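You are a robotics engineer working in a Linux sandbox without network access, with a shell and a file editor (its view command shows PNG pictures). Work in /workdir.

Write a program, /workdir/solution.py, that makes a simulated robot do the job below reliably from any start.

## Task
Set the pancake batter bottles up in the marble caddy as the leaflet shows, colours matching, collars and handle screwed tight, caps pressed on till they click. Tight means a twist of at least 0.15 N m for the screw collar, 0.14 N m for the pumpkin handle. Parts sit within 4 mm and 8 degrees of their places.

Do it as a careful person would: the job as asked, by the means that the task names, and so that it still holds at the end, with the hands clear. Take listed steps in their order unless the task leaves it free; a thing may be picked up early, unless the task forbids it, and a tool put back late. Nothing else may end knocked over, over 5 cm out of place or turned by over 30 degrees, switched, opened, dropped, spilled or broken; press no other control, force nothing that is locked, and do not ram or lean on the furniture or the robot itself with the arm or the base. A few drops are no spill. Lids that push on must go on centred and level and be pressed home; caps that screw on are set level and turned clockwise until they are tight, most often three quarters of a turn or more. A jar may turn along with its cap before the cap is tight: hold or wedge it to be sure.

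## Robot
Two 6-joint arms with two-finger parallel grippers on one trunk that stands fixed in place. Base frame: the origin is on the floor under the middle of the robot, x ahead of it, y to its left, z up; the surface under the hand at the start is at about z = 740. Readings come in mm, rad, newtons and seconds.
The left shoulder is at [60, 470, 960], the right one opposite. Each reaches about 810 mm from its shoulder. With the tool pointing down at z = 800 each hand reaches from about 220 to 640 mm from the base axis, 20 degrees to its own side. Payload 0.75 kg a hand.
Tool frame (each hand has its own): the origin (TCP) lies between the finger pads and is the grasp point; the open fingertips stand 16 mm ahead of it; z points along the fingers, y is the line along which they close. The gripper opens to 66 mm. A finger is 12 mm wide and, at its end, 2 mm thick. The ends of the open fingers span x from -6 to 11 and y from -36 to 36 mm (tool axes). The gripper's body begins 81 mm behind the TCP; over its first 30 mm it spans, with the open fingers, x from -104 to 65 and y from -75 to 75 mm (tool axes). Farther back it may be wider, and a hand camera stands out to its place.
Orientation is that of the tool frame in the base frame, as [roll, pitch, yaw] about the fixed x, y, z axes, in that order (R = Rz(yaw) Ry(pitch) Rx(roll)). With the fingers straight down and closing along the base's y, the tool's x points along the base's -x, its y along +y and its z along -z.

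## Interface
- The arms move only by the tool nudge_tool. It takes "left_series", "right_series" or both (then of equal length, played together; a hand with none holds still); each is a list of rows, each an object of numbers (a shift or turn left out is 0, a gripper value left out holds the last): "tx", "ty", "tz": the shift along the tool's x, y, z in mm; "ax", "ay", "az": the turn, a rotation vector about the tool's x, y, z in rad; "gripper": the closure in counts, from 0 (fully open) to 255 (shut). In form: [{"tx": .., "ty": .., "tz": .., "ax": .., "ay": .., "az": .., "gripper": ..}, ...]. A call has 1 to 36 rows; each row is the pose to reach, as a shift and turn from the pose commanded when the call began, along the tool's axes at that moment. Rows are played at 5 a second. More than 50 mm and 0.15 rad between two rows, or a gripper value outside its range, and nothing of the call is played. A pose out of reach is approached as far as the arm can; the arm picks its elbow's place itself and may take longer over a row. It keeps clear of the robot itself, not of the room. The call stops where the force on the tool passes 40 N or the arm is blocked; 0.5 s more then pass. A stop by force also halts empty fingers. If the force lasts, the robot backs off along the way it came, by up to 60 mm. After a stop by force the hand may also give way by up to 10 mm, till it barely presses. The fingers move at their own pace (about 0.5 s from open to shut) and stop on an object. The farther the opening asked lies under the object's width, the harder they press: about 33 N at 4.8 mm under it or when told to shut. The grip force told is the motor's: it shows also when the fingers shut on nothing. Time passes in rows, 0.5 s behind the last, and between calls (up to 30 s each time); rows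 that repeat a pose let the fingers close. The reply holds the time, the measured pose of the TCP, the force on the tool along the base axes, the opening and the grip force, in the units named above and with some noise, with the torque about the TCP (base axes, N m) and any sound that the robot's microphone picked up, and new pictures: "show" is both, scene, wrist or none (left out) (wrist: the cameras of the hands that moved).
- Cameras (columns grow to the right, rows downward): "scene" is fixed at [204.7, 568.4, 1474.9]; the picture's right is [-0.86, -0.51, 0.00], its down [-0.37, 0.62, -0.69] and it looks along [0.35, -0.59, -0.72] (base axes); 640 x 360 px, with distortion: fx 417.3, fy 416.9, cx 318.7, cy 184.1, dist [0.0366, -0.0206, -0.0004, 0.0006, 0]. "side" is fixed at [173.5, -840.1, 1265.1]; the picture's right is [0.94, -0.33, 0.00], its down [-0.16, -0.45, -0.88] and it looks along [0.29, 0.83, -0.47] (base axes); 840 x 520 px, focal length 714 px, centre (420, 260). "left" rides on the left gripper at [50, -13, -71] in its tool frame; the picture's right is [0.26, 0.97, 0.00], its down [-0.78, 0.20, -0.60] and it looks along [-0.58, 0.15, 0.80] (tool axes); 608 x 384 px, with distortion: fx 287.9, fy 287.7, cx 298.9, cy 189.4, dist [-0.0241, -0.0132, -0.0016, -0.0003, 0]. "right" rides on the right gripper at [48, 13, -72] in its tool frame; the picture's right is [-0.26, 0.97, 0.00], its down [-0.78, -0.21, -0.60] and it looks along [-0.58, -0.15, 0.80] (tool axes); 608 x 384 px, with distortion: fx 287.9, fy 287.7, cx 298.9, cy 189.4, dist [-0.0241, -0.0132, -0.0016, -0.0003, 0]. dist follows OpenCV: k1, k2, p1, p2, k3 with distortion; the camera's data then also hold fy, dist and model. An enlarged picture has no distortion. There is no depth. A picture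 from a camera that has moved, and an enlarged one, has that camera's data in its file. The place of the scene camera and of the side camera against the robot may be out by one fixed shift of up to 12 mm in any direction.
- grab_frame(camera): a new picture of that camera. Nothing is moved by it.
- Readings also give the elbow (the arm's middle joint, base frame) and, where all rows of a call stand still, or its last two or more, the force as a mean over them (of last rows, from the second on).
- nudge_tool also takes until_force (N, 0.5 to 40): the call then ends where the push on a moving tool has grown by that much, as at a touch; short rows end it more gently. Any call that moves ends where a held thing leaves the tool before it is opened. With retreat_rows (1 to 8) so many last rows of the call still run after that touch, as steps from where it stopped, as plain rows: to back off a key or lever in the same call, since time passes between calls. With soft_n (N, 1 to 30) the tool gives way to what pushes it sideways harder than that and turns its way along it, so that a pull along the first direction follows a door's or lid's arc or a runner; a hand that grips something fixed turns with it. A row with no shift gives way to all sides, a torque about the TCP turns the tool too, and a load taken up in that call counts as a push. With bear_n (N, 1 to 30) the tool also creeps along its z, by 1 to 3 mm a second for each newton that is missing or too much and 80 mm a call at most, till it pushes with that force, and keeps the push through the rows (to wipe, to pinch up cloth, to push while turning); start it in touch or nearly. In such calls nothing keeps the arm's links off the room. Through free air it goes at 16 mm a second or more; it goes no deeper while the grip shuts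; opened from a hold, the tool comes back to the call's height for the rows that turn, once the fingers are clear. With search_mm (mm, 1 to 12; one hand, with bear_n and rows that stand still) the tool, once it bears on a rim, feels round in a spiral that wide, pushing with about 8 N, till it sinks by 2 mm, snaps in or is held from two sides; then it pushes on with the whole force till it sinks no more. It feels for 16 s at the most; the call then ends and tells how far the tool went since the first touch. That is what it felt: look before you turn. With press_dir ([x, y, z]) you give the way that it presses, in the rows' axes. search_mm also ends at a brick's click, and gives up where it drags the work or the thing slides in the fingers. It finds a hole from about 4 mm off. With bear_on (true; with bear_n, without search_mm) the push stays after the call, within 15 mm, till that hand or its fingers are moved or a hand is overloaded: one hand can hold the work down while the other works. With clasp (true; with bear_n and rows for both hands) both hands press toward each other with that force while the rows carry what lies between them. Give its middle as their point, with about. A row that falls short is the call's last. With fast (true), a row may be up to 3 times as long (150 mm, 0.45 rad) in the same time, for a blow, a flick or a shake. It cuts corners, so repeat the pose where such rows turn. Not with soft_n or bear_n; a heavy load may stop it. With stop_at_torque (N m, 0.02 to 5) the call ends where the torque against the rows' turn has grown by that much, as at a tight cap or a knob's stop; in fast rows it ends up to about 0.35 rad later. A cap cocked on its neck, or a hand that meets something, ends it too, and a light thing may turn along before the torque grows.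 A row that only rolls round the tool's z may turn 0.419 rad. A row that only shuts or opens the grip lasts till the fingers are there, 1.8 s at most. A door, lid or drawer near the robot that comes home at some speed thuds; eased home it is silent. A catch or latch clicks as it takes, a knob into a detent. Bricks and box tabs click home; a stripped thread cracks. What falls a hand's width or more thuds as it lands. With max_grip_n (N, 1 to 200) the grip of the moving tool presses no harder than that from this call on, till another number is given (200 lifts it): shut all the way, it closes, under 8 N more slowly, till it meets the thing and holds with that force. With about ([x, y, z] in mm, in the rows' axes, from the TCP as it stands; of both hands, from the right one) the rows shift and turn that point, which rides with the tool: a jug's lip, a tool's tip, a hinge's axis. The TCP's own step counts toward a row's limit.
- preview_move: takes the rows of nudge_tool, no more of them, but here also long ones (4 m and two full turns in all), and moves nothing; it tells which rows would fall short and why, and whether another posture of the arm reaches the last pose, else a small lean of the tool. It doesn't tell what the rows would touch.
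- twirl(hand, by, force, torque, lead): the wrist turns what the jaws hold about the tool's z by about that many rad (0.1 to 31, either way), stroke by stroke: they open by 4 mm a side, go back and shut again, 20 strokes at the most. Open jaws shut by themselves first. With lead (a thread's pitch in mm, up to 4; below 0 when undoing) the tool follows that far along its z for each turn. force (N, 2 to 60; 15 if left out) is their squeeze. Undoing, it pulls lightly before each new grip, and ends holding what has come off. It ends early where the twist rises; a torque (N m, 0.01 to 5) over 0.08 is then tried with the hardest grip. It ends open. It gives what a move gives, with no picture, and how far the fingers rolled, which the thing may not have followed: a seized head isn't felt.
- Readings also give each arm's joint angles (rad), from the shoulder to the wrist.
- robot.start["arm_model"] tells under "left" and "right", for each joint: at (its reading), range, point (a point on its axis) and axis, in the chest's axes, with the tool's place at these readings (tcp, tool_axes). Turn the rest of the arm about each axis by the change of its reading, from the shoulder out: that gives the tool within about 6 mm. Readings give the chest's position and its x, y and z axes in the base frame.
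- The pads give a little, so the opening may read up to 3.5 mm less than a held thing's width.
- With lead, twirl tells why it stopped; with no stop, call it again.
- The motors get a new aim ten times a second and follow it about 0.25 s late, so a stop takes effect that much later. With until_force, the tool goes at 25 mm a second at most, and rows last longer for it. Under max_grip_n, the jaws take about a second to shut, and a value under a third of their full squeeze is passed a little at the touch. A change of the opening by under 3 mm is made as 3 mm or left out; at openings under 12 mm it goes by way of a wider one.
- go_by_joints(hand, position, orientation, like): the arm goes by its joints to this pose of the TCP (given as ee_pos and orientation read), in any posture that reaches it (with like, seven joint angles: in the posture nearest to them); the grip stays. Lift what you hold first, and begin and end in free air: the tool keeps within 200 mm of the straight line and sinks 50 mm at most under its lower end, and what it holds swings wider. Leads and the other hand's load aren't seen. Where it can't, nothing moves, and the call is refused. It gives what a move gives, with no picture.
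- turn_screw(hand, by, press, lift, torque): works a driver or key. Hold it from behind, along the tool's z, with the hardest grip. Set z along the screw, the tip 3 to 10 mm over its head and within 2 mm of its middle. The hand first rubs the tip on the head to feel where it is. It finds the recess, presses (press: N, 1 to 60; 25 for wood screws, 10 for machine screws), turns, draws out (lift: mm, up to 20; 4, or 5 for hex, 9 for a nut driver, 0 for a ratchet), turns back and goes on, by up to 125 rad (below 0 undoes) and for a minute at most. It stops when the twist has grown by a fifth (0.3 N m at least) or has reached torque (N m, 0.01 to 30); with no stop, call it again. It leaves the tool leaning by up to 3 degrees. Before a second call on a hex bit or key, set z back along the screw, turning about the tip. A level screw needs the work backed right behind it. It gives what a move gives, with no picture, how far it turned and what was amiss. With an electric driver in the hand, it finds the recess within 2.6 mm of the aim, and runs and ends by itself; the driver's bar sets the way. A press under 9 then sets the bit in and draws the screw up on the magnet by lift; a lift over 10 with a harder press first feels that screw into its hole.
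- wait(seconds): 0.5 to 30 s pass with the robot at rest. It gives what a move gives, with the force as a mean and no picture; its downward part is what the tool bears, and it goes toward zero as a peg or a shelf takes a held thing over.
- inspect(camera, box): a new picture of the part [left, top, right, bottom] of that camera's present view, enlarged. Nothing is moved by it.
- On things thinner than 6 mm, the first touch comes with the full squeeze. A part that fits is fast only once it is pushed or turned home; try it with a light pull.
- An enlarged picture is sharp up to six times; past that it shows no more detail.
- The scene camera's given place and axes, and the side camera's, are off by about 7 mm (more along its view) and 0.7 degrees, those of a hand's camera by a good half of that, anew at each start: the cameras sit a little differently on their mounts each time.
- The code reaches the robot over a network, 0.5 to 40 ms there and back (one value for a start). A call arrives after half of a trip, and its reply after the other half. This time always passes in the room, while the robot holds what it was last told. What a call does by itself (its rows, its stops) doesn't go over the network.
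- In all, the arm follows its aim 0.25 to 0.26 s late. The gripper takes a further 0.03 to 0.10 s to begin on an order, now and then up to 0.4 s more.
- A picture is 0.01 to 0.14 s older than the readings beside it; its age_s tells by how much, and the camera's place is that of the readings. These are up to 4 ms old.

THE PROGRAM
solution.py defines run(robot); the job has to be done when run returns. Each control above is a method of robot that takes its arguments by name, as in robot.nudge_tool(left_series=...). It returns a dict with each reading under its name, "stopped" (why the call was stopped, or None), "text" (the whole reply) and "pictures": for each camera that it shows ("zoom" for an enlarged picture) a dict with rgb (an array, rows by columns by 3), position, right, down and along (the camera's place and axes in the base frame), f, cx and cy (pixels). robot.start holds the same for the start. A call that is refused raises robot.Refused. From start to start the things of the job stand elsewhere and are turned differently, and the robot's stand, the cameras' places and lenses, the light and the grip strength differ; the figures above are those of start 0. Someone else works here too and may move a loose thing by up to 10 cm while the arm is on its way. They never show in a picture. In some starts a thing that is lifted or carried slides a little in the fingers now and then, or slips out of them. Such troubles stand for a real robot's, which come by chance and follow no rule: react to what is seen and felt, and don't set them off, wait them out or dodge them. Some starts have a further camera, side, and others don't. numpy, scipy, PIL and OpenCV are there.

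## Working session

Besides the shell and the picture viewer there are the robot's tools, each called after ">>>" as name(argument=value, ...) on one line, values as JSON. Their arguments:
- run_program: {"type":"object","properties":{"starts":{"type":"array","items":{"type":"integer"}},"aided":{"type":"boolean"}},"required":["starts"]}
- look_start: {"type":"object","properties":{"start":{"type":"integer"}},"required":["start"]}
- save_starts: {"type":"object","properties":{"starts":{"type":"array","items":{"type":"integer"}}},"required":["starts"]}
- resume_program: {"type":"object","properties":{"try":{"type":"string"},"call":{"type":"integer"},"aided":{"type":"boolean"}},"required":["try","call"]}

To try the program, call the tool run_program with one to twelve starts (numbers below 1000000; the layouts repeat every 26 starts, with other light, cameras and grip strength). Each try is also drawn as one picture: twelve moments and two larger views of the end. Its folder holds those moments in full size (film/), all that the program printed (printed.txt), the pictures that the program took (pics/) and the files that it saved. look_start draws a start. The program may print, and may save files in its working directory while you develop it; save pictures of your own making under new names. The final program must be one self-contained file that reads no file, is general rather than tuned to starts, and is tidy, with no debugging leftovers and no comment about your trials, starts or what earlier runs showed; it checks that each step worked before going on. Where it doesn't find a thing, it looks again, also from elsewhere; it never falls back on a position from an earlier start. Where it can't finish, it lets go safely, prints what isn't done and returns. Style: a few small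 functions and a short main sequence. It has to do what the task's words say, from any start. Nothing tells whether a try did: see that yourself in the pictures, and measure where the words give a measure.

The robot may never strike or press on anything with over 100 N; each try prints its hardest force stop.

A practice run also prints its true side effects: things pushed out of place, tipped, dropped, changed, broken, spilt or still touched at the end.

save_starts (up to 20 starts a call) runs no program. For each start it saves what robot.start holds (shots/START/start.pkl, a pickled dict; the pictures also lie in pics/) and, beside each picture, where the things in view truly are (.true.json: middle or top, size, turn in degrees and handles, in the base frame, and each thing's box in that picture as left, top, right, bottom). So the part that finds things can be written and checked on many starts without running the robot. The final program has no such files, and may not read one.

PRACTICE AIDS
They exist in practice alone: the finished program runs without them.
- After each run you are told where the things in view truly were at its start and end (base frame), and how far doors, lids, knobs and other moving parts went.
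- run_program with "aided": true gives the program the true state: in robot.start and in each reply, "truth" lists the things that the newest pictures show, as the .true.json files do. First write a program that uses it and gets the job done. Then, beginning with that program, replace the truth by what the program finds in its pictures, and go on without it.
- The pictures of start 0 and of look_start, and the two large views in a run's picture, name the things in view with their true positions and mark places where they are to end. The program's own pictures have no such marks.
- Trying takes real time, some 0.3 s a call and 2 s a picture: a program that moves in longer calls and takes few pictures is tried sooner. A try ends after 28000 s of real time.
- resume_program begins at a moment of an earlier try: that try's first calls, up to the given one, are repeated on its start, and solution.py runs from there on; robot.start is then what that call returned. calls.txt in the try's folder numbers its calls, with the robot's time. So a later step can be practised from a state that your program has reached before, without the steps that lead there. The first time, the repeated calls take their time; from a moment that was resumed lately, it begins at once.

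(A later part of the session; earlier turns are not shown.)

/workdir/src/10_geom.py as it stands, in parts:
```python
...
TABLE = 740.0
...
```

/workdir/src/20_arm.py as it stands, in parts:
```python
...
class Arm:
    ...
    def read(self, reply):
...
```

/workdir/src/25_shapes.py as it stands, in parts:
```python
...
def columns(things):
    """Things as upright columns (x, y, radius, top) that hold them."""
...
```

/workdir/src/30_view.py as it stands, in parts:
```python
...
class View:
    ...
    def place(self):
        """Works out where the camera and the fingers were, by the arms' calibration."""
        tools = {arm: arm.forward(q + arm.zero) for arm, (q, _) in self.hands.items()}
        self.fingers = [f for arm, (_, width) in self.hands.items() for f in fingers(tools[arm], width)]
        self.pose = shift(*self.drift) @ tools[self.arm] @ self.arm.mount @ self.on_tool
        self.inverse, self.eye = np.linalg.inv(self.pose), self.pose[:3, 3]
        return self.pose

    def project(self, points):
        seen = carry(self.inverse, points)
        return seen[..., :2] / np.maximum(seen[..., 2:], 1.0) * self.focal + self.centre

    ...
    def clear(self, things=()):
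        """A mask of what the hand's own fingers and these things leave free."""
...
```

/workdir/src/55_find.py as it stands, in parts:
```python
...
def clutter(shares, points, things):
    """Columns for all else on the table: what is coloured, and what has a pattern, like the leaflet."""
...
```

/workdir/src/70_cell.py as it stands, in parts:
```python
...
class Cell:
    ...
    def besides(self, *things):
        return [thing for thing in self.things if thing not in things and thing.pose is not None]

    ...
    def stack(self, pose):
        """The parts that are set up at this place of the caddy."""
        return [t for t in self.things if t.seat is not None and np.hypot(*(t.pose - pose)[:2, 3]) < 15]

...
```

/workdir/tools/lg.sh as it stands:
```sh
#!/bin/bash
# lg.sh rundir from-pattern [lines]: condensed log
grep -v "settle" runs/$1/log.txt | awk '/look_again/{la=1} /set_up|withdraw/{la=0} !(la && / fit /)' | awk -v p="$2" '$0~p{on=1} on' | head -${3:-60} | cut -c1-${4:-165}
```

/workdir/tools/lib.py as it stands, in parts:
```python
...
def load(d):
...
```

```bash
cd /workdir; tools/lg.sh 020_start11 "saved .*collar_orange" 75 150 | grep -v "screw \["; head -16 runs/020_start11/log.txt | tail -15 | tr '\n' ';'
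```

```text
 == saved c0293_collar_orange t 467 cpu 63
 set_up #293 t467 orange collar orange
  pick #293 t467 left orange collar [-9.  1. 16.]
   fit orange collar 0.41 pivot [-1.65 -0.21  0.7 ] turn [-0.    0.   -1.85]  v0297_collar
     grip [582.2 151.8 773.5] F [-2.5  2.3 -0.4] T [0.04 0.   0.  ] -0.00 w 39.9 33.1
  way [left ease 0.25 slant 95 h 355>295]
  seat #305 t493 left [563. -15. 843.]
   watch az -137 el 27 far 204
   fit orange collar 0.36 pivot [ 1.62 -1.24 -0.36] turn [ 4.53 -0.5  -0.06] l [0. 0. 0.] 0.00 n10 r [-0.6 -0.7  0.6] 0.69 n107 v0309_collar
     -> off [ 2.62  0.07 64.04] tilt [ 4.84 -0.48 -0.09]
      ! 313 nudge_tool stopped in row 5 (left hand): the held thing left the tool; the commanded pose is now the measured one ['heard: thud']
   FAILED Failed('the left arm was stopped: stopped in row 5 (left hand): the held thing left the tool; the commanded pose is now the measured one')
 withdraw #313 t504
 look_again #317 t517
  found purple collar [ 348. -131.  740.] lean 0 score 0.95
  found orange collar [ 577. -214.  740.] lean 0 score 0.97
 set_up #329 t549 orange collar orange
  relay #329 t549 orange collar
   pick #329 t549 right orange collar [-0.  0. 24.]
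    fit orange collar 0.01 pivot [-1.58 -2.35 -0.35] turn [-0. -0. -0.]  v0333_collar
    FAILED Failed('the orange collar is not where it was')
 withdraw #333 t564
 look_again #336 t572
  found orange collar [ 520. -222.  740.] lean 0 score 0.97
 set_up #348 t603 orange collar orange
  pick #348 t603 right orange collar [-3.  1. 24.]
   fit orange collar 0.82 pivot [ 0.41 -0.12 -0.14] turn [-0. -0.  0.]  v0352_collar
     grip [ 516.7 -222.3  763. ] F [-1.7 -0.9  0.3] T [-0.01 -0.03  0.04] 0.04 w 37.0 33.0
  way [right ease 1.05 slant 35 h 350>35]
  seat #359 t627 right [562. -16. 843.]
   watch az 96 el 18 far 201
   fit orange collar 0.54 pivot [ 1.68 -0.32  0.31] turn [-0.27 -0.64 -0.01] r [-0.6  0.2  0.7] 0.58 n52 l [-1.   1.5  0.9] 0.66 n104 v0363_collar
     -> off [ 1.58 -1.77 63.89] tilt [-0.28 -0.7  -0.39]
   fit orange collar 0.58 pivot [-0.27 -0.   -0.19] turn [-0.72  0.77  0.  ] r [-1.1 -0.2  1.4] 0.70 n68 l [-1.   1.4  0.9] 0.64 n77 v0372_collar
     -> off [-0.   -1.17 15.78] tilt [-0.92  0.45 -0.22]
     dip [565.8 -13.7 849.4] F [-1.3 -1.3  4.3] T [-0.1   0.1   0.01] 0.03 w 37.0 32.8
     dip [565.9 -13.2 847.8] F [-0.1 -0.5  4.2] T [-0.07  0.13 -0.03] -0.04 w 37.0 33.2
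   fit orange collar 0.74 pivot [-0.71 -0.32  0.77] turn [-1.97  3.28 -0.02] r [-0.7 -0.9  0.4] 0.64 n65 l [-1.3  1.6  1.1] 0.64 n54 v0379_collar
     -> off [1.21 0.69 5.58] tilt [-2.69  3.54 -0.39]
   watch az 126 el 28 far 299
   fit orange collar 0.69 pivot [ 0.06  0.59 -0.35] turn [-0.69  0.59  0.  ] r [-0.9 -0.8  0.9] 0.75 n70 l [-0.9 -0.  -0.1] 0.64 n73 v0387_collar
     -> off [-0.6  -1.07 15.65] tilt [-2.75  3.18  0.18]
     dip [565.2 -13.4 851.8] F [-4.  -3.2  5.1] T [-0.06  0.07  0.01] 0.02 w 37.0 32.7
     dip [566.2 -12.5 849.8] F [-1.4 -1.   6.2] T [-0.05  0.07  0.01] 0.01 w 37.0 33.2
   fit orange collar 0.76 pivot [ 0.81 -0.12 -0.62] turn [-0.98  2.09  0.02] r [-1.4 -1.4  1.1] 0.59 n67 l [-1.5  0.5  0.7] 0.65 n50 v0394_collar
     -> off [2.59 0.44 6.4 ] tilt [-0.68  1.92  0.13]
   watch az 176 el 19 far 304
   fit orange collar 0.51 pivot [-0.4  -0.5   0.67] turn [ 0.07 -0.55 -0.01] r [-1.2  0.1  0.8] 0.70 n72 l [-2.5  0.5  1.6] 0.65 n69 v0403_collar
     -> off [-0.64 -0.55 15.44] tilt [-0.94  1.78  0.02]
     dip [566.  -14.7 849.6] F [-3.6 -4.2  4.8] T [-0.03  0.03  0.03] 0.04 w 37.0 32.5
     dip [567.5 -13.4 849.2] F [-0.1 -2.   5.2] T [ 0.02 -0.01 -0.03] -0.04 w 37.0 32.7
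   fit orange collar 0.73 pivot [ 0.17  0.67 -0.22] turn [-2.01  3.09 -0.01] r [-1.7 -1.6  0.7] 0.69 n67 l [-2.4 -0.6  1.1] 0.58 n43 v0418_collar
     -> off [2.65 0.68 6.14] tilt [-1.68  2.73 -0.04]
   watch az 116 el 28 far 301
   fit orange collar 0.63 pivot [-0.55 -0.21  0.26] turn [-0.16  0.87 -0.  ] r [-1.1 -0.2  0.7] 0.71 n73 l [-1.5  1.8  0.6] 0.67 n68 v0426_collar
     -> off [-1.82 -0.14 14.34] tilt [-2.29  3.77  0.19]
     dip [565.8 -14.6 849.6] F [-1.  -1.1  2.3] T [-0.03  0.07  0.  ] -0.02 w 37.0 33.0
     dip [566.2 -12.1 851.6] F [-1.9 -2.2  6.6] T [-0.1   0.07 -0.07] -0.02 w 37.0 33.1
   fit orange collar 0.76 pivot [ 0.41  0.01 -0.16] turn [-0.45  0.74  0.  ] r [-0.9 -0.6  0.8] 0.57 n68 l [-1.   1.1  0.6] 0.66 n59 v0439_collar
     -> off [3.03 3.02 8.81] tilt [ 0.51  0.09 -0.2 ]
   watch az 176 el 19 far 304
   fit orange collar 0.60 pivot [-0.23 -0.59  0.36] turn [ 0.31 -0.85  0.  ] r [-1.1  0.   0.8] 0.69 n73 l [-2.   0.3  1.8] 0.58 n67 v0445_collar
     -> off [ 0.81 -1.23 14.86] tilt [-0.33 -0.25 -0.39]
     dip [565.9 -13.4 851.6] F [-2.3 -3.7  4.1] T [-0.05 -0.02  0.01] 0.07 w 37.0 33.1
     dip [566.4 -12.6 851.3] F [-0.5 -1.7  7.1] T [-0.1   0.01 -0.05] 0.03 w 37.0 33.3
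   fit orange collar 0.71 pivot [ 0.18  0.49 -0.02] turn [-0.37 -0.02 -0.  ] r [-1.4 -0.7  1.1] 0.64 n68 l [-3.   0.4  2.2] 0.63 n51 v0460_collar
     -> off [2.7  2.87 9.06] tilt [ 0.3  -0.48 -0.58]
   watch az 116 el 28 far 300
   fit orange collar 0.63 pivot [-0.71  0.56 -0.35] turn [-0.59  2.19  0.02] r [-0.6 -0.4  1.5] 0.65 n66 l [-1.1  1.   0.6] 0.64 n66 v0465_collar
     -> off [-1.9   0.39 14.41] tilt [-0.97  2.48 -0.14]
     dip [564.3 -12.6 851.6] F [-2.3 -3.3  6.2] T [-0.11  0.08 -0.02] 0.03 w 37.0 32.5
     dip [564.7 -10.8 849.9] F [ 0.1 -1.3  4.7] T [-0.13  0.01  0.01] 0.13 w 37.0 32.1
   fit orange collar 0.74 pivot [ 1.28 -0.21 -0.23] turn [-0.57  0.66 -0.01] r [-2.2 -2.2  1. ] 0.47 n61 l [-2.3  0.5  1. ] 0.60 n59 v0475_collar
     -> off [1.27 2.31 7.11] tilt [0.48 0.21 0.11]
   FAILED Failed('the orange collar does not go on')
 caddy [591. -66. 740.] lean 0 score 0.91; purple bottle [541. 232. 740.] lean 0 score 0.82; green bottle [581. 300. 740.] lean 0 score 0.75; orange bottle [617.  84. 740.] lean 0 score 0.82; purple collar [ 383. -125.  740.] lean 0 score 0.95; green collar [ 620. -290.  740.] lean 0 score 0.95; orange collar [569. 150. 762.] lean 90 score 0.70; purple cap [ 671. -270.  740.] lean 0 score 0.91; green cap [ 539. -271.  740.] lean 0 score 0.86; orange cap [ 404. -232.  740.] lean 0 score 0.91; handle [463. 392. 743.] lean 84 score 0.51; nozzle [ 674. -386.  740.] lean 0 score 0.58; nozzle [389. -29. 740.] lean 0 score 0.57; nozzle [ 352. -299.  740.] lean 0 score 0.48; == saved c0012_bottle_purple t 31 cpu 46;
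```

View /workdir/runs/020_start11/film.png

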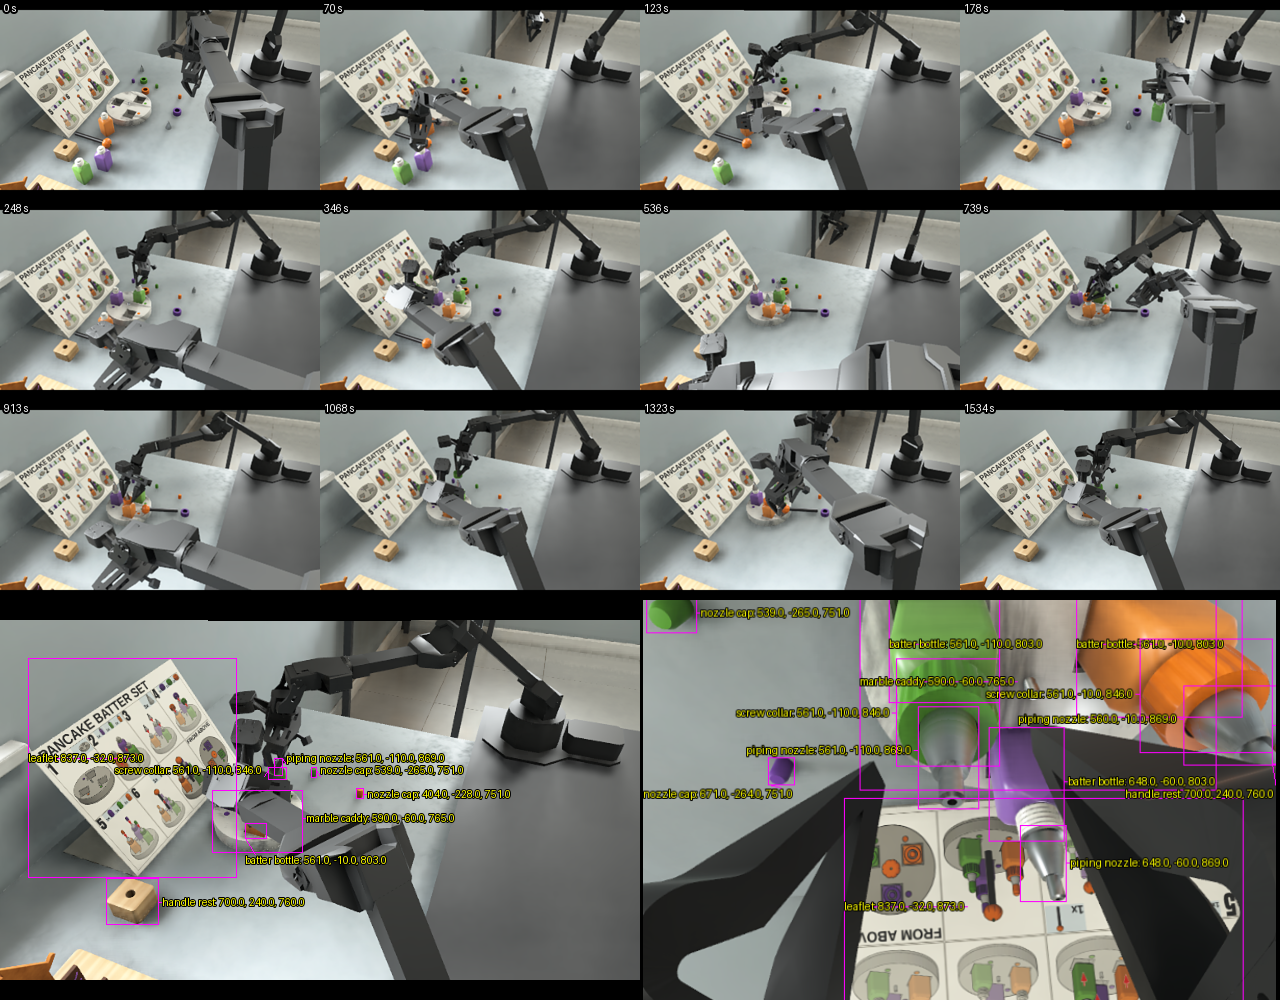

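```bash
cd /workdir; for s in 1 9; do grep -B6 -A12 "missed the nozzle" runs/020_start$s/log.txt | grep -v "^  fit" | cut -c1-150 | head -12; grep -A3 "found nozzle" runs/020_start$s/log.txt | head -3; sed -n 2,15p runs/020_start$s/log.txt | grep nozzle; done; for s in 0 1 4 5 6 8 9 11; do awk '/^ set_up/{if(k)printf "%s:%d/%d ",k,n,d; k=substr($4,1,1) substr($5,1,3); n=0; d=0} /-> off/{n++} / dip /{d++} END{print ""}' runs/020_start$s/log.txt; done
```

```text
 set_up #141 t242 nozzle purple
  pick #141 t242 right nozzle [-8. -2. 41.]
   fit nozzle 0.48 pivot [-1.54 -1.22  0.42] turn [ 0. -0.  0.]  v0145_nozzle
   settle 3 [0.63 0.94 0.15] [0.  0.2 0.2]
   settle 8 [ 0.44 -0.11  0.63] [0.3 0.6 0.1]
     grip [535.8 -54.7 780.9] F [ 0.  -0.6 -1. ] T [ 0.03 -0.01  0.  ] -0.04 w 0.0 19.1
   FAILED Failed('the fingers missed the nozzle')
 withdraw #159 t265
 look_again #162 t272
  found nozzle [608. -34. 740.] lean 0 score 0.51
 set_up #174 t304 nozzle purple
  pick #174 t304 right nozzle [-4. -7. 41.]
 nozzle [546. -49. 740.] lean 0 score 0.51
 nozzle [258. -84. 740.] lean 0 score 0.45
 nozzle [424. 274. 740.] lean 0 score 0.68
 set_up #293 t444 nozzle orange
  pick #293 t444 left nozzle [-5.  4. 43.]
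   fit nozzle 0.64 pivot [-0.41  0.56 -0.08] turn [-0.  0.  0.]  v0297_nozzle
   settle 1 [0.21 0.14 2.15] [-0.2 -0.5  0.4]
   settle 10 [-0.5  -1.29  1.35] [-0.2  0.2 -0.3]
     grip [475.6 -88.2 783.3] F [ 0.8 -0.6 -1.1] T [-0.06 -0.02  0.  ] 0.03 w 0.0 24.2
   FAILED Failed('the fingers missed the nozzle')
 withdraw #311 t469
 look_again #314 t476
  found nozzle [ 578. -180.  739.] lean 0 score 0.55
  found nozzle [ 578. -180.  739.] lean 0 score 0.55
 set_up #326 t508 nozzle orange
  pick #326 t508 right nozzle [-8.  3. 41.]
 nozzle [ 613. -182.  740.] lean 0 score 0.54
 nozzle [431. -87. 740.] lean 0 score 0.56
 nozzle [483. -92. 740.] lean 0 score 0.40
pbot:4/4 gbot:4/4 obot:4/3 npur:4/1 ngre:4/1 nora:4/1 ocol:5/1 gcol:0/0 gcol:4/2 gcol:0/0 
pbot:4/3 gbot:4/2 obot:4/4 npur:0/0 npur:4/1 ngre:4/2 nora:4/1 ocol:5/1 gcol:11/7 pcol:5/2 pcap:6/4 gcap:4/2 ocap:4/2 h:13/6 h:7/3 h:7/3 
pbot:4/2 gbot:4/2 obot:4/2 npur:4/2 ngre:4/1 nora:4/1 ocol:5/1 gcol:4/1 gcol:0/0 gcol:0/0 
pbot:4/2 gbot:4/4 obot:4/3 npur:4/1 ngre:4/2 nora:4/1 ocol:0/0 ocol:0/0 ocol:0/0 
pbot:6/6 gbot:6/5 obot:4/4 npur:4/2 ngre:4/1 nora:4/1 ocol:5/1 gcol:4/2 gcol:0/0 gcol:0/0 gcol:1/0 pcol:5/1 pcap:4/2 gcap:4/1 ocap:4/2 h:2/0 h:0/0 h:0/0 
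pbot:4/4 gbot:4/2 obot:4/2 npur:6/4 ngre:4/2 nora:4/1 ocol:0/0 ocol:0/0 ocol:0/0 
pbot:4/4 gbot:4/2 obot:4/4 npur:10/7 ngre:4/1 nora:0/0 nora:4/1 ocol:5/1 gcol:5/2 pcol:8/5 pcol:0/0 pcol:1/0 pcap:4/2 gcap:4/2 ocap:4/2 h:0/0 h:0/0 h:7/3 
pbot:4/3 gbot:4/3 obot:4/3 npur:4/1 ngre:4/1 nora:4/2 ocol:1/0 ocol:0/0 ocol:13/12 ocol:5/1 gcol:8/6 gcol:0/0 gcol:0/0 
```

```bash
cd /workdir; tools/lg.sh 020_start1 "saved .*handle" 48 150; echo; tools/lg.sh 020_start9 "saved .*handle" 12 150;  echo; tools/lg.sh 020_start6 "saved .*handle" 32 150
```

```text
 == saved c0851_handle_None t 1443 cpu 73
 set_up #851 t1443 handle
  pick #851 t1443 left handle [ -7.  -4. 150.]
   fit handle 0.69 pivot [ 0.75 -0.16 -0.24] turn [-0.03 -2.07 -3.41]  v0855_handle
     grip [779.9 363.  770.8] F [2.4 0.5 0. ] T [ 0.01 -0.01 -0.02] -0.03 w 40.3 24.4
  upend #868 t1467 [left ease 1.10 slant 25 h 340>340]
     grip [234.5 -14.1 750.4] F [-1.5  2.3  0.4] T [ 0.02 -0.02  0.07] 0.05 w 41.0 4.5
     grip [230.   36.9 935.9] F [ 1.  -4.2 -0.7] T [ 0.06  0.02 -0.03] -0.03 w 39.8 21.4
   watch az -141 el 28 far 303
   fit handle 0.81 pivot [-0.91  0.96 -1.38] turn [11.6   9.96 -1.2 ]  v0877_handle
  way [left ease 1.10 slant 25 h 340>340]
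  seat #879 t1500 left [541.  88. 783.]
   watch az -166 el 18 far 301
   fit handle 0.74 pivot [ 2.18  2.22 -5.91] turn [-9.32  1.8   0.16] l [0. 0. 0.] 0.00 n0 r [-2.7  1.2 -0.2] 0.53 n133 v0883_handle
     -> off [ -2.48 -21.72  21.42] tilt [-9.37  1.83  0.41]
   watch az -161 el 17 far 299
   fit handle 0.75 pivot [-0.8  -0.15  0.45] turn [ 0.42 -0.27 -0.01] l [0. 0. 0.] 0.00 n0 r [-0.1  2.  -1.8] 0.60 n132 v0890_handle
     -> off [-0.23  1.81 15.57] tilt [ 0.35 -0.27  0.33]
     dip [545.5  86.3 790.8] F [-0.7  1.4  5.3] T [ 0.11  0.03 -0.04] -0.13 w 38.6 23.6
   fit handle 0.76 pivot [-0.29  0.25 -0.07] turn [-0.18  3.11 -0.01] l [0. 0. 0.] 0.00 n0 r [-0.5  1.7 -1.3] 0.58 n129 v0903_handle
     -> off [-3.75 -2.68  8.35] tilt [-0.22  2.24 -0.05]
   watch az -161 el 18 far 299
   fit handle 0.76 pivot [ 0.3 -0.1 -0.2] turn [-0.93 -1.28 -0.02] l [0. 0. 0.] 0.00 n0 r [-0.1  2.  -1.5] 0.59 n126 v0909_handle
     -> off [-3.89 -2.54 12.99] tilt [-1.24  1.84  0.03]
     dip [546.2  86.2 790.6] F [-1.1  1.   4.4] T [ 0.03 -0.05  0.01] -0.02 w 38.5 24.1
   fit handle 0.80 pivot [0.22 0.13 0.  ] turn [ 0.36  0.9  -0.  ] l [0. 0. 0.] 0.00 n0 r [-0.4  1.8 -1.5] 0.56 n134 v0923_handle
     -> off [ 2.57 -1.14  8.07] tilt [-0.28  0.57  0.92]
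   watch az -156 el 18 far 300
   fit handle 0.75 pivot [-0.16  0.17 -0.  ] turn [-0.8  -0.58 -0.  ] l [0. 0. 0.] 0.00 n0 r [ 0.2  1.8 -2. ] 0.64 n120 v0930_handle
     -> off [-0.33 -1.68 14.23] tilt [-0.46  0.25 -0.32]
     dip [546.1  85.9 790.7] F [-2.2  1.5  2.9] T [-0.08  0.03 -0.01] 0.06 w 38.4 23.6
   fit handle 0.77 pivot [-0.03 -0.09  0.07] turn [0.32 0.15 0.01] l [0. 0. 0.] 0.00 n0 r [ 0.   1.8 -1.9] 0.67 n123 v0938_handle
     -> off [ 4.37 -1.6   8.22] tilt [-0.04 -0.35  0.11]
   watch az -156 el 18 far 300
   fit handle 0.77 pivot [ 0.19  0.03 -0.32] turn [-0.47 -0.62  0.  ] l [0. 0. 0.] 0.00 n0 r [ 0.2  2.1 -2.1] 0.65 n120 v0946_handle
     -> off [ 1.49  0.26 13.4 ] tilt [ 0.06 -0.55 -0.04]
     dip [547.9  83.4 790.5] F [0.5 0.2 4.8] T [0.01 0.04 0.04] 0.03 w 38.4 23.2
   fit handle 0.81 pivot [-0.03 -0.21  0.34] turn [ 0.37  1.49 -0.01] l [0. 0. 0.] 0.00 n0 r [-0.1  1.7 -1.7] 0.64 n127 v0960_handle
     -> off [ 2.59 -4.28  8.31] tilt [-0.56  0.33  0.99]
   watch az -156 el 18 far 300
   fit handle 0.78 pivot [ 0.18  0.32 -0.26] turn [-1.5  -1.25  0.  ] l [0. 0. 0.] 0.00 n0 r [ 0.1  1.9 -1.9] 0.67 n119 v0967_handle
     -> off [ 0.69 -2.26 13.67] tilt [-0.73 -0.1   0.06]
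     dip [547.4  88.  790.7] F [-1.1  2.6  4.7] T [ 0.04 -0.03 -0.01] -0.05 w 38.2 23.0
   fit handle 0.76 pivot [ 0.07 -0.02  0.1 ] turn [ 0.36  1.4  -0.01] l [0. 0. 0.] 0.00 n0 r [-0.1  1.6 -1.4] 0.63 n122 v0973_handle
     -> off [2.26 0.37 8.27] tilt [ 0.44  0.58 -0.55]
   watch az -156 el 18 far 300
   fit handle 0.79 pivot [-0.17 -0.05 -0.08] turn [-0.66 -1.77 -0.01] l [0. 0. 0.] 0.00 n0 r [ 0.2  2.  -1.9] 0.64 n119 v0982_handle
     -> off [ 0.46 -1.28 12.72] tilt [-0.03 -0.36 -0.45]

 == saved c1099_handle_None t 1946 cpu 86
 set_up #1099 t1946 handle
  pick #1099 t1946 left handle [ -6.  -2. 157.]
   fit handle 0.63 pivot [ 0.97 -0.85 -0.24] turn [-0.74 -2.62 -0.32]  v1103_handle
      ! 1110 nudge_tool stopped in row 3 (left hand): the force on the tool passed its limit at 45 N (the readings are from after the stop); the comma
   FAILED Failed('the left arm was stopped: stopped in row 3 (left hand): the force on the tool passed its limit at 45 N (the readings are from after 
 withdraw #1110 t1964
 look_again #1113 t1971
 set_up #1125 t2002 handle
  pick #1125 t2002 left handle [ -7.   4. 150.]
   fit handle 0.71 pivot [ 1.18 -0.06 -0.38] turn [-1.74 -0.64 -1.29]  v1129_handle
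     grip [581.6 391.5 784.6] F [-0.9 -0.6 22.4] T [-0.12 -0.34 -0.04] 0.06 w 32.3 30.9

 == saved c0911_handle_None t 1601 cpu 71
 set_up #911 t1601 handle
  pick #911 t1601 left handle [ -7.   2. 150.]
   fit handle 0.70 pivot [-0.07 -0.21  0.39] turn [-0.68 -1.51  0.43]  v0915_handle
     grip [589.  308.2 770.8] F [ 1.2 -0.6 -0.7] T [ 0.02  0.01 -0.03] -0.03 w 40.2 32.6
  upend #920 t1617 [left ease 1.07 slant 40 h 315>315]
     grip [321.7 -21.5 756.5] F [-1.6  3.1  0.2] T [-0.01 -0.03 -0.01] -0.03 w 41.0 4.0
     grip [278.9  -9.1 917. ] F [ 0.5 -2.4 -1.8] T [ 0.   -0.01 -0.04] -0.05 w 40.2 29.6
   watch az -161 el 18 far 301
   fit handle 0.06 pivot [1.71 4.98 0.6 ] turn [-5.42 -2.67 -0.23]  v0929_handle
  way [left ease 1.07 slant 40 h 315>315]
  seat #931 t1648 left [546. -18. 783.]
   watch az -171 el 18 far 303
   fit handle 0.32 pivot [-0.27 -4.46  2.08] turn [ 3.83 -6.8   0.05] l [0. 0. 0.] 0.00 n0 r [-1.7 -0.5  1. ] 0.67 n115 v0935_handle
     -> off [24.98  6.08 39.43] tilt [ 2.83 -7.58  0.19]
   watch az 179 el 18 far 301
   fit handle 0.28 pivot [-0.8   1.49  0.89] turn [-2.88 -2.42 -0.04] l [0. 0. 0.] 0.00 n29 r [-3.7  0.4  1.9] 0.43 n100 v0953_handle
     -> off [ 7.11 -7.86 -0.36] tilt [-2.72 -1.86  0.45]
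   FAILED Failed("out of the left arm's reach")
 withdraw #953 t1671
  set_down #955 t1677 left [290. 100. 740.]
   fit handle 0.36 pivot [ 3.01  0.13 -2.7 ] turn [-0.59  0.43 -0.  ]  v0958_handle
   let_go #960 t1688 left handle
 look_again #965 t1695
  found handle [127. 151. 761.] lean 90 score 0.51
 set_up #977 t1727 handle
  pick #977 t1727 left handle [ -8.   0. 154.]
   fit handle 0.30 pivot [ 0.86 -6.28 -0.15] turn [-0.74  1.13  0.93]  v0981_handle
     grip [267.   79.8 768.8] F [-0.5  1.  -0.4] T [ 0.   -0.01 -0.08] -0.08 w 0.0 23.6
   FAILED Failed('the fingers missed the handle')
 withdraw #986 t1750
 look_again #989 t1757
```

```bash
cd /workdir; cat > tools/off2.py <<'E'
"""Offline helpers on run folders: exec this, then sv(run) -> (cell, views), ck(run, pattern) -> cell."""
import sys,types,pickle,glob,os,time
os.chdir('/workdir'); exec(''.join(open(f).read() for f in sorted(glob.glob('/workdir/src/[1-9]*.py'))))
np.set_printoptions(precision=2, suppress=True, linewidth=170)
_m=sys.modules['devmod']=types.ModuleType('devmod')
for _c in(Cell,Arm,Thing,Piece,View,Part): setattr(_m,_c.__name__,_c)
def sv(run,i=0): return pickle.load(open(sorted(glob.glob(f'/workdir/runs/{run}/survey*.dat'))[i],'rb'))
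def ck(run,pat): return pickle.load(open(sorted(glob.glob(f'/workdir/runs/{run}/c*{pat}*.pkl'))[0],'rb'))[0]
def ready(run):
    "first survey with the calibration of the first checkpoint"
    c0,views=sv(run); c=ck(run,'')
    for a,b in zip(c0.arms,c.arms): a.zero,a.mount,a.stand=b.zero,b.mount,b.stand
    for v in views: v.place()
    return c,views
def topview(cell,scale=0.6,extra=None):
    im=np.full((int(720*scale),int(1360*scale),3),255,np.uint8); P=lambda x,y:(int((680-y)*scale),int((900-x)*scale))
    for x,y,r,t in sorted(cell.clutter.tolist() if extra is None else extra.tolist(),key=lambda b:b[3]):
        col=cv2.applyColorMap(np.uint8([[np.clip((t-740)/200*255,0,255)]]),cv2.COLORMAP_JET)[0,0].tolist(); cv2.circle(im,P(x,y),int(r*scale),col,-1)
    for x,y,r,t in columns(cell.besides()): cv2.circle(im,P(x,y),int(r*scale),(0,0,0),1)
    return im
def ortho(views,z=0,scale=0.6):
    g=np.stack(np.meshgrid(np.arange(900,180,-1/scale),np.arange(680,-680,-1/scale),indexing='ij'),-1); pts=np.dstack([g,np.full(g.shape[:2],TABLE+z)])
    L=[]
    for v in views:
        px=v.project(pts).astype(np.float32); m=cv2.remap(v.clear(),px,None,cv2.INTER_NEAREST); a=cv2.remap(v.rgb,px,None,cv2.INTER_LINEAR).astype(np.float32); a[m==0]=np.nan; L.append(a)
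    import warnings; warnings.simplefilter('ignore')
    return np.nan_to_num(np.nanmedian(L,0)).astype(np.uint8)[...,::-1]
E
cat > tmp/a.py <<'E'
exec(open('/workdir/tools/off2.py').read())
rows=[]
for s in (9,5,8):
    c,v=ready(f'020_start{s}'); o=ortho(v,20); t=topview(c); rows.append(np.hstack([o[:t.shape[0],:t.shape[1]],t]))
cv2.imwrite('tmp/a.png',np.vstack(rows))
E
python3 tmp/a.py
```

```text
(no output)
```

View /workdir/tmp/a.png

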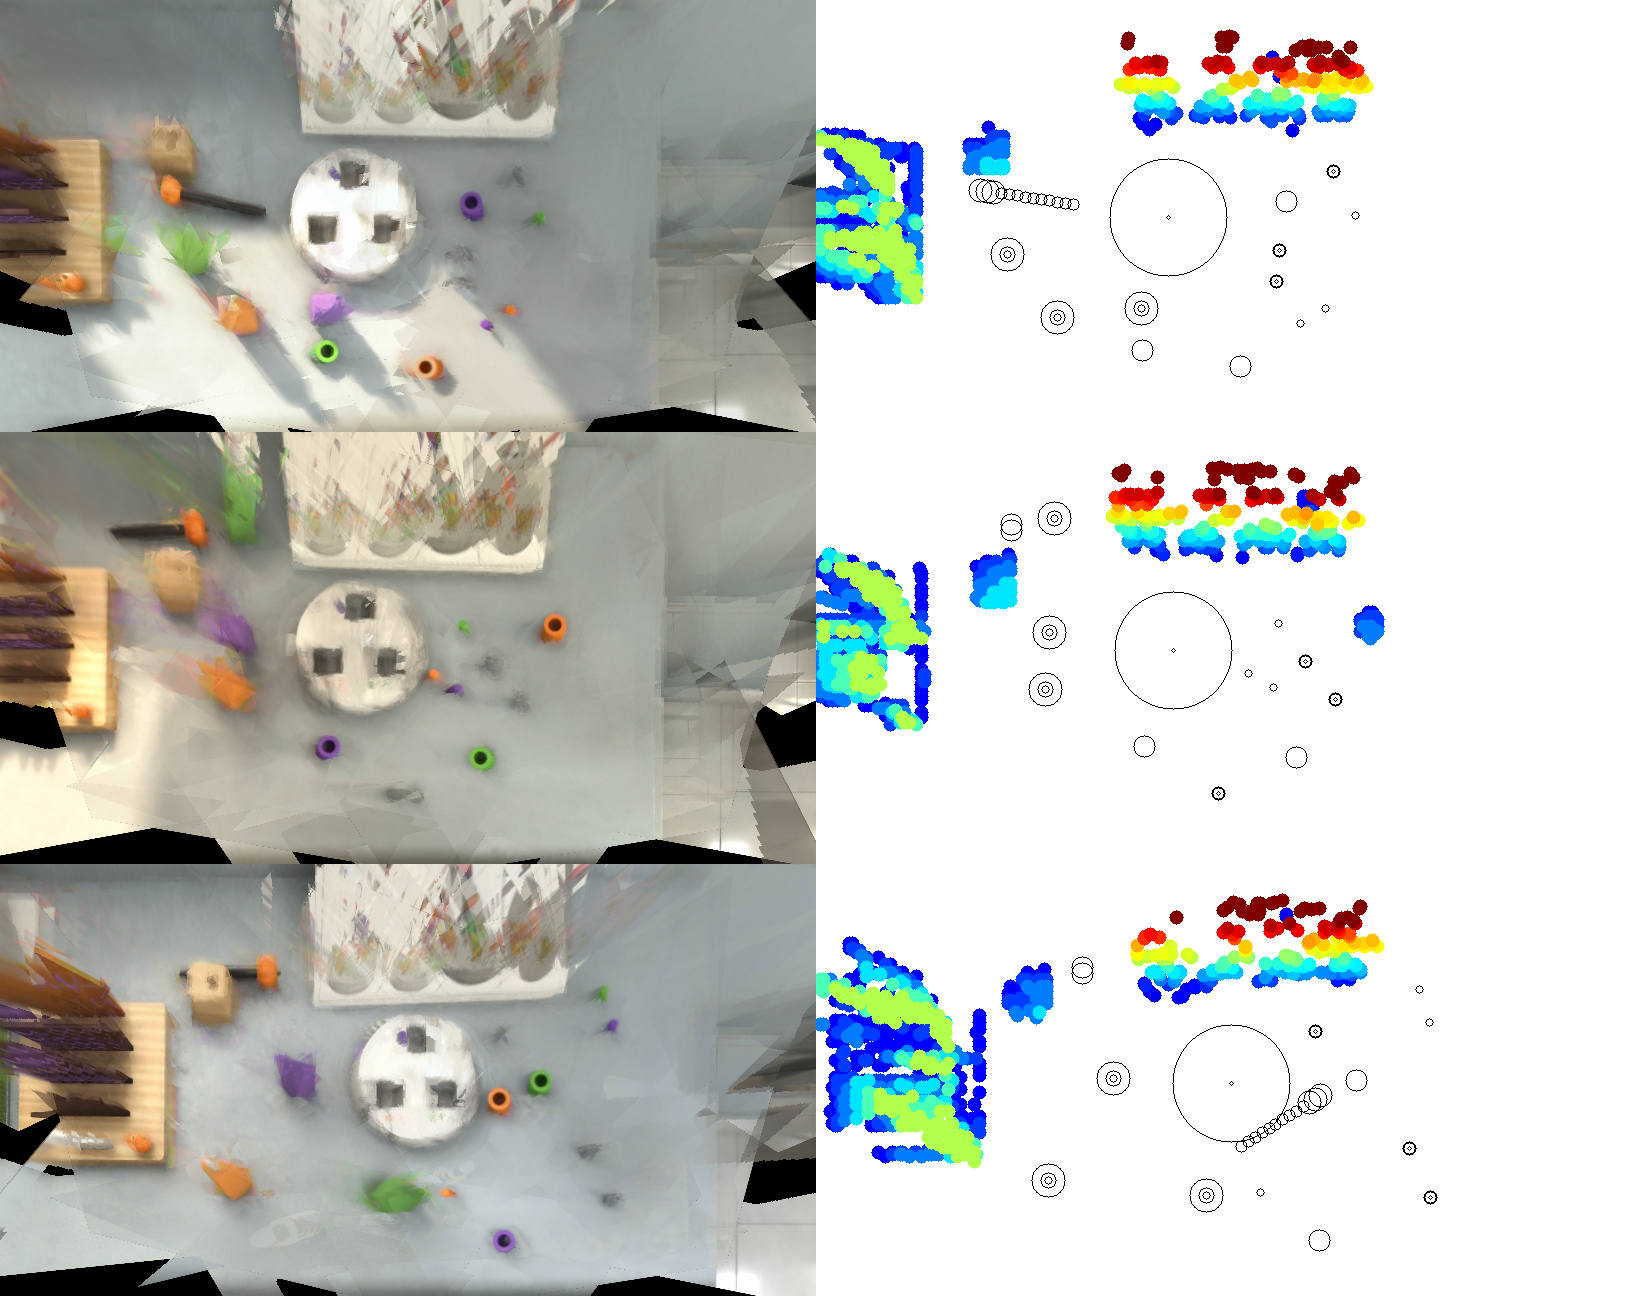

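```bash
cd /workdir; wc -l src/*.py tools/*.py
```

```text
   86 src/10_geom.py
  178 src/20_arm.py
  135 src/25_shapes.py
   74 src/30_view.py
   70 src/40_calib.py
  110 src/50_fit.py
  108 src/55_find.py
  118 src/60_plan.py
  157 src/70_cell.py
  271 src/80_steps.py
   60 src/90_main.py
   68 tools/ba.py
   28 tools/camerr.py
  137 tools/dev.py
    6 tools/ed.py
   51 tools/fake.py
    5 tools/fr.py
   18 tools/grip.py
   48 tools/kfit.py
   12 tools/layouts.py
   52 tools/lib.py
   12 tools/mont.py
   11 tools/off.py
   27 tools/off2.py
   17 tools/prof.py
 1859 total
```

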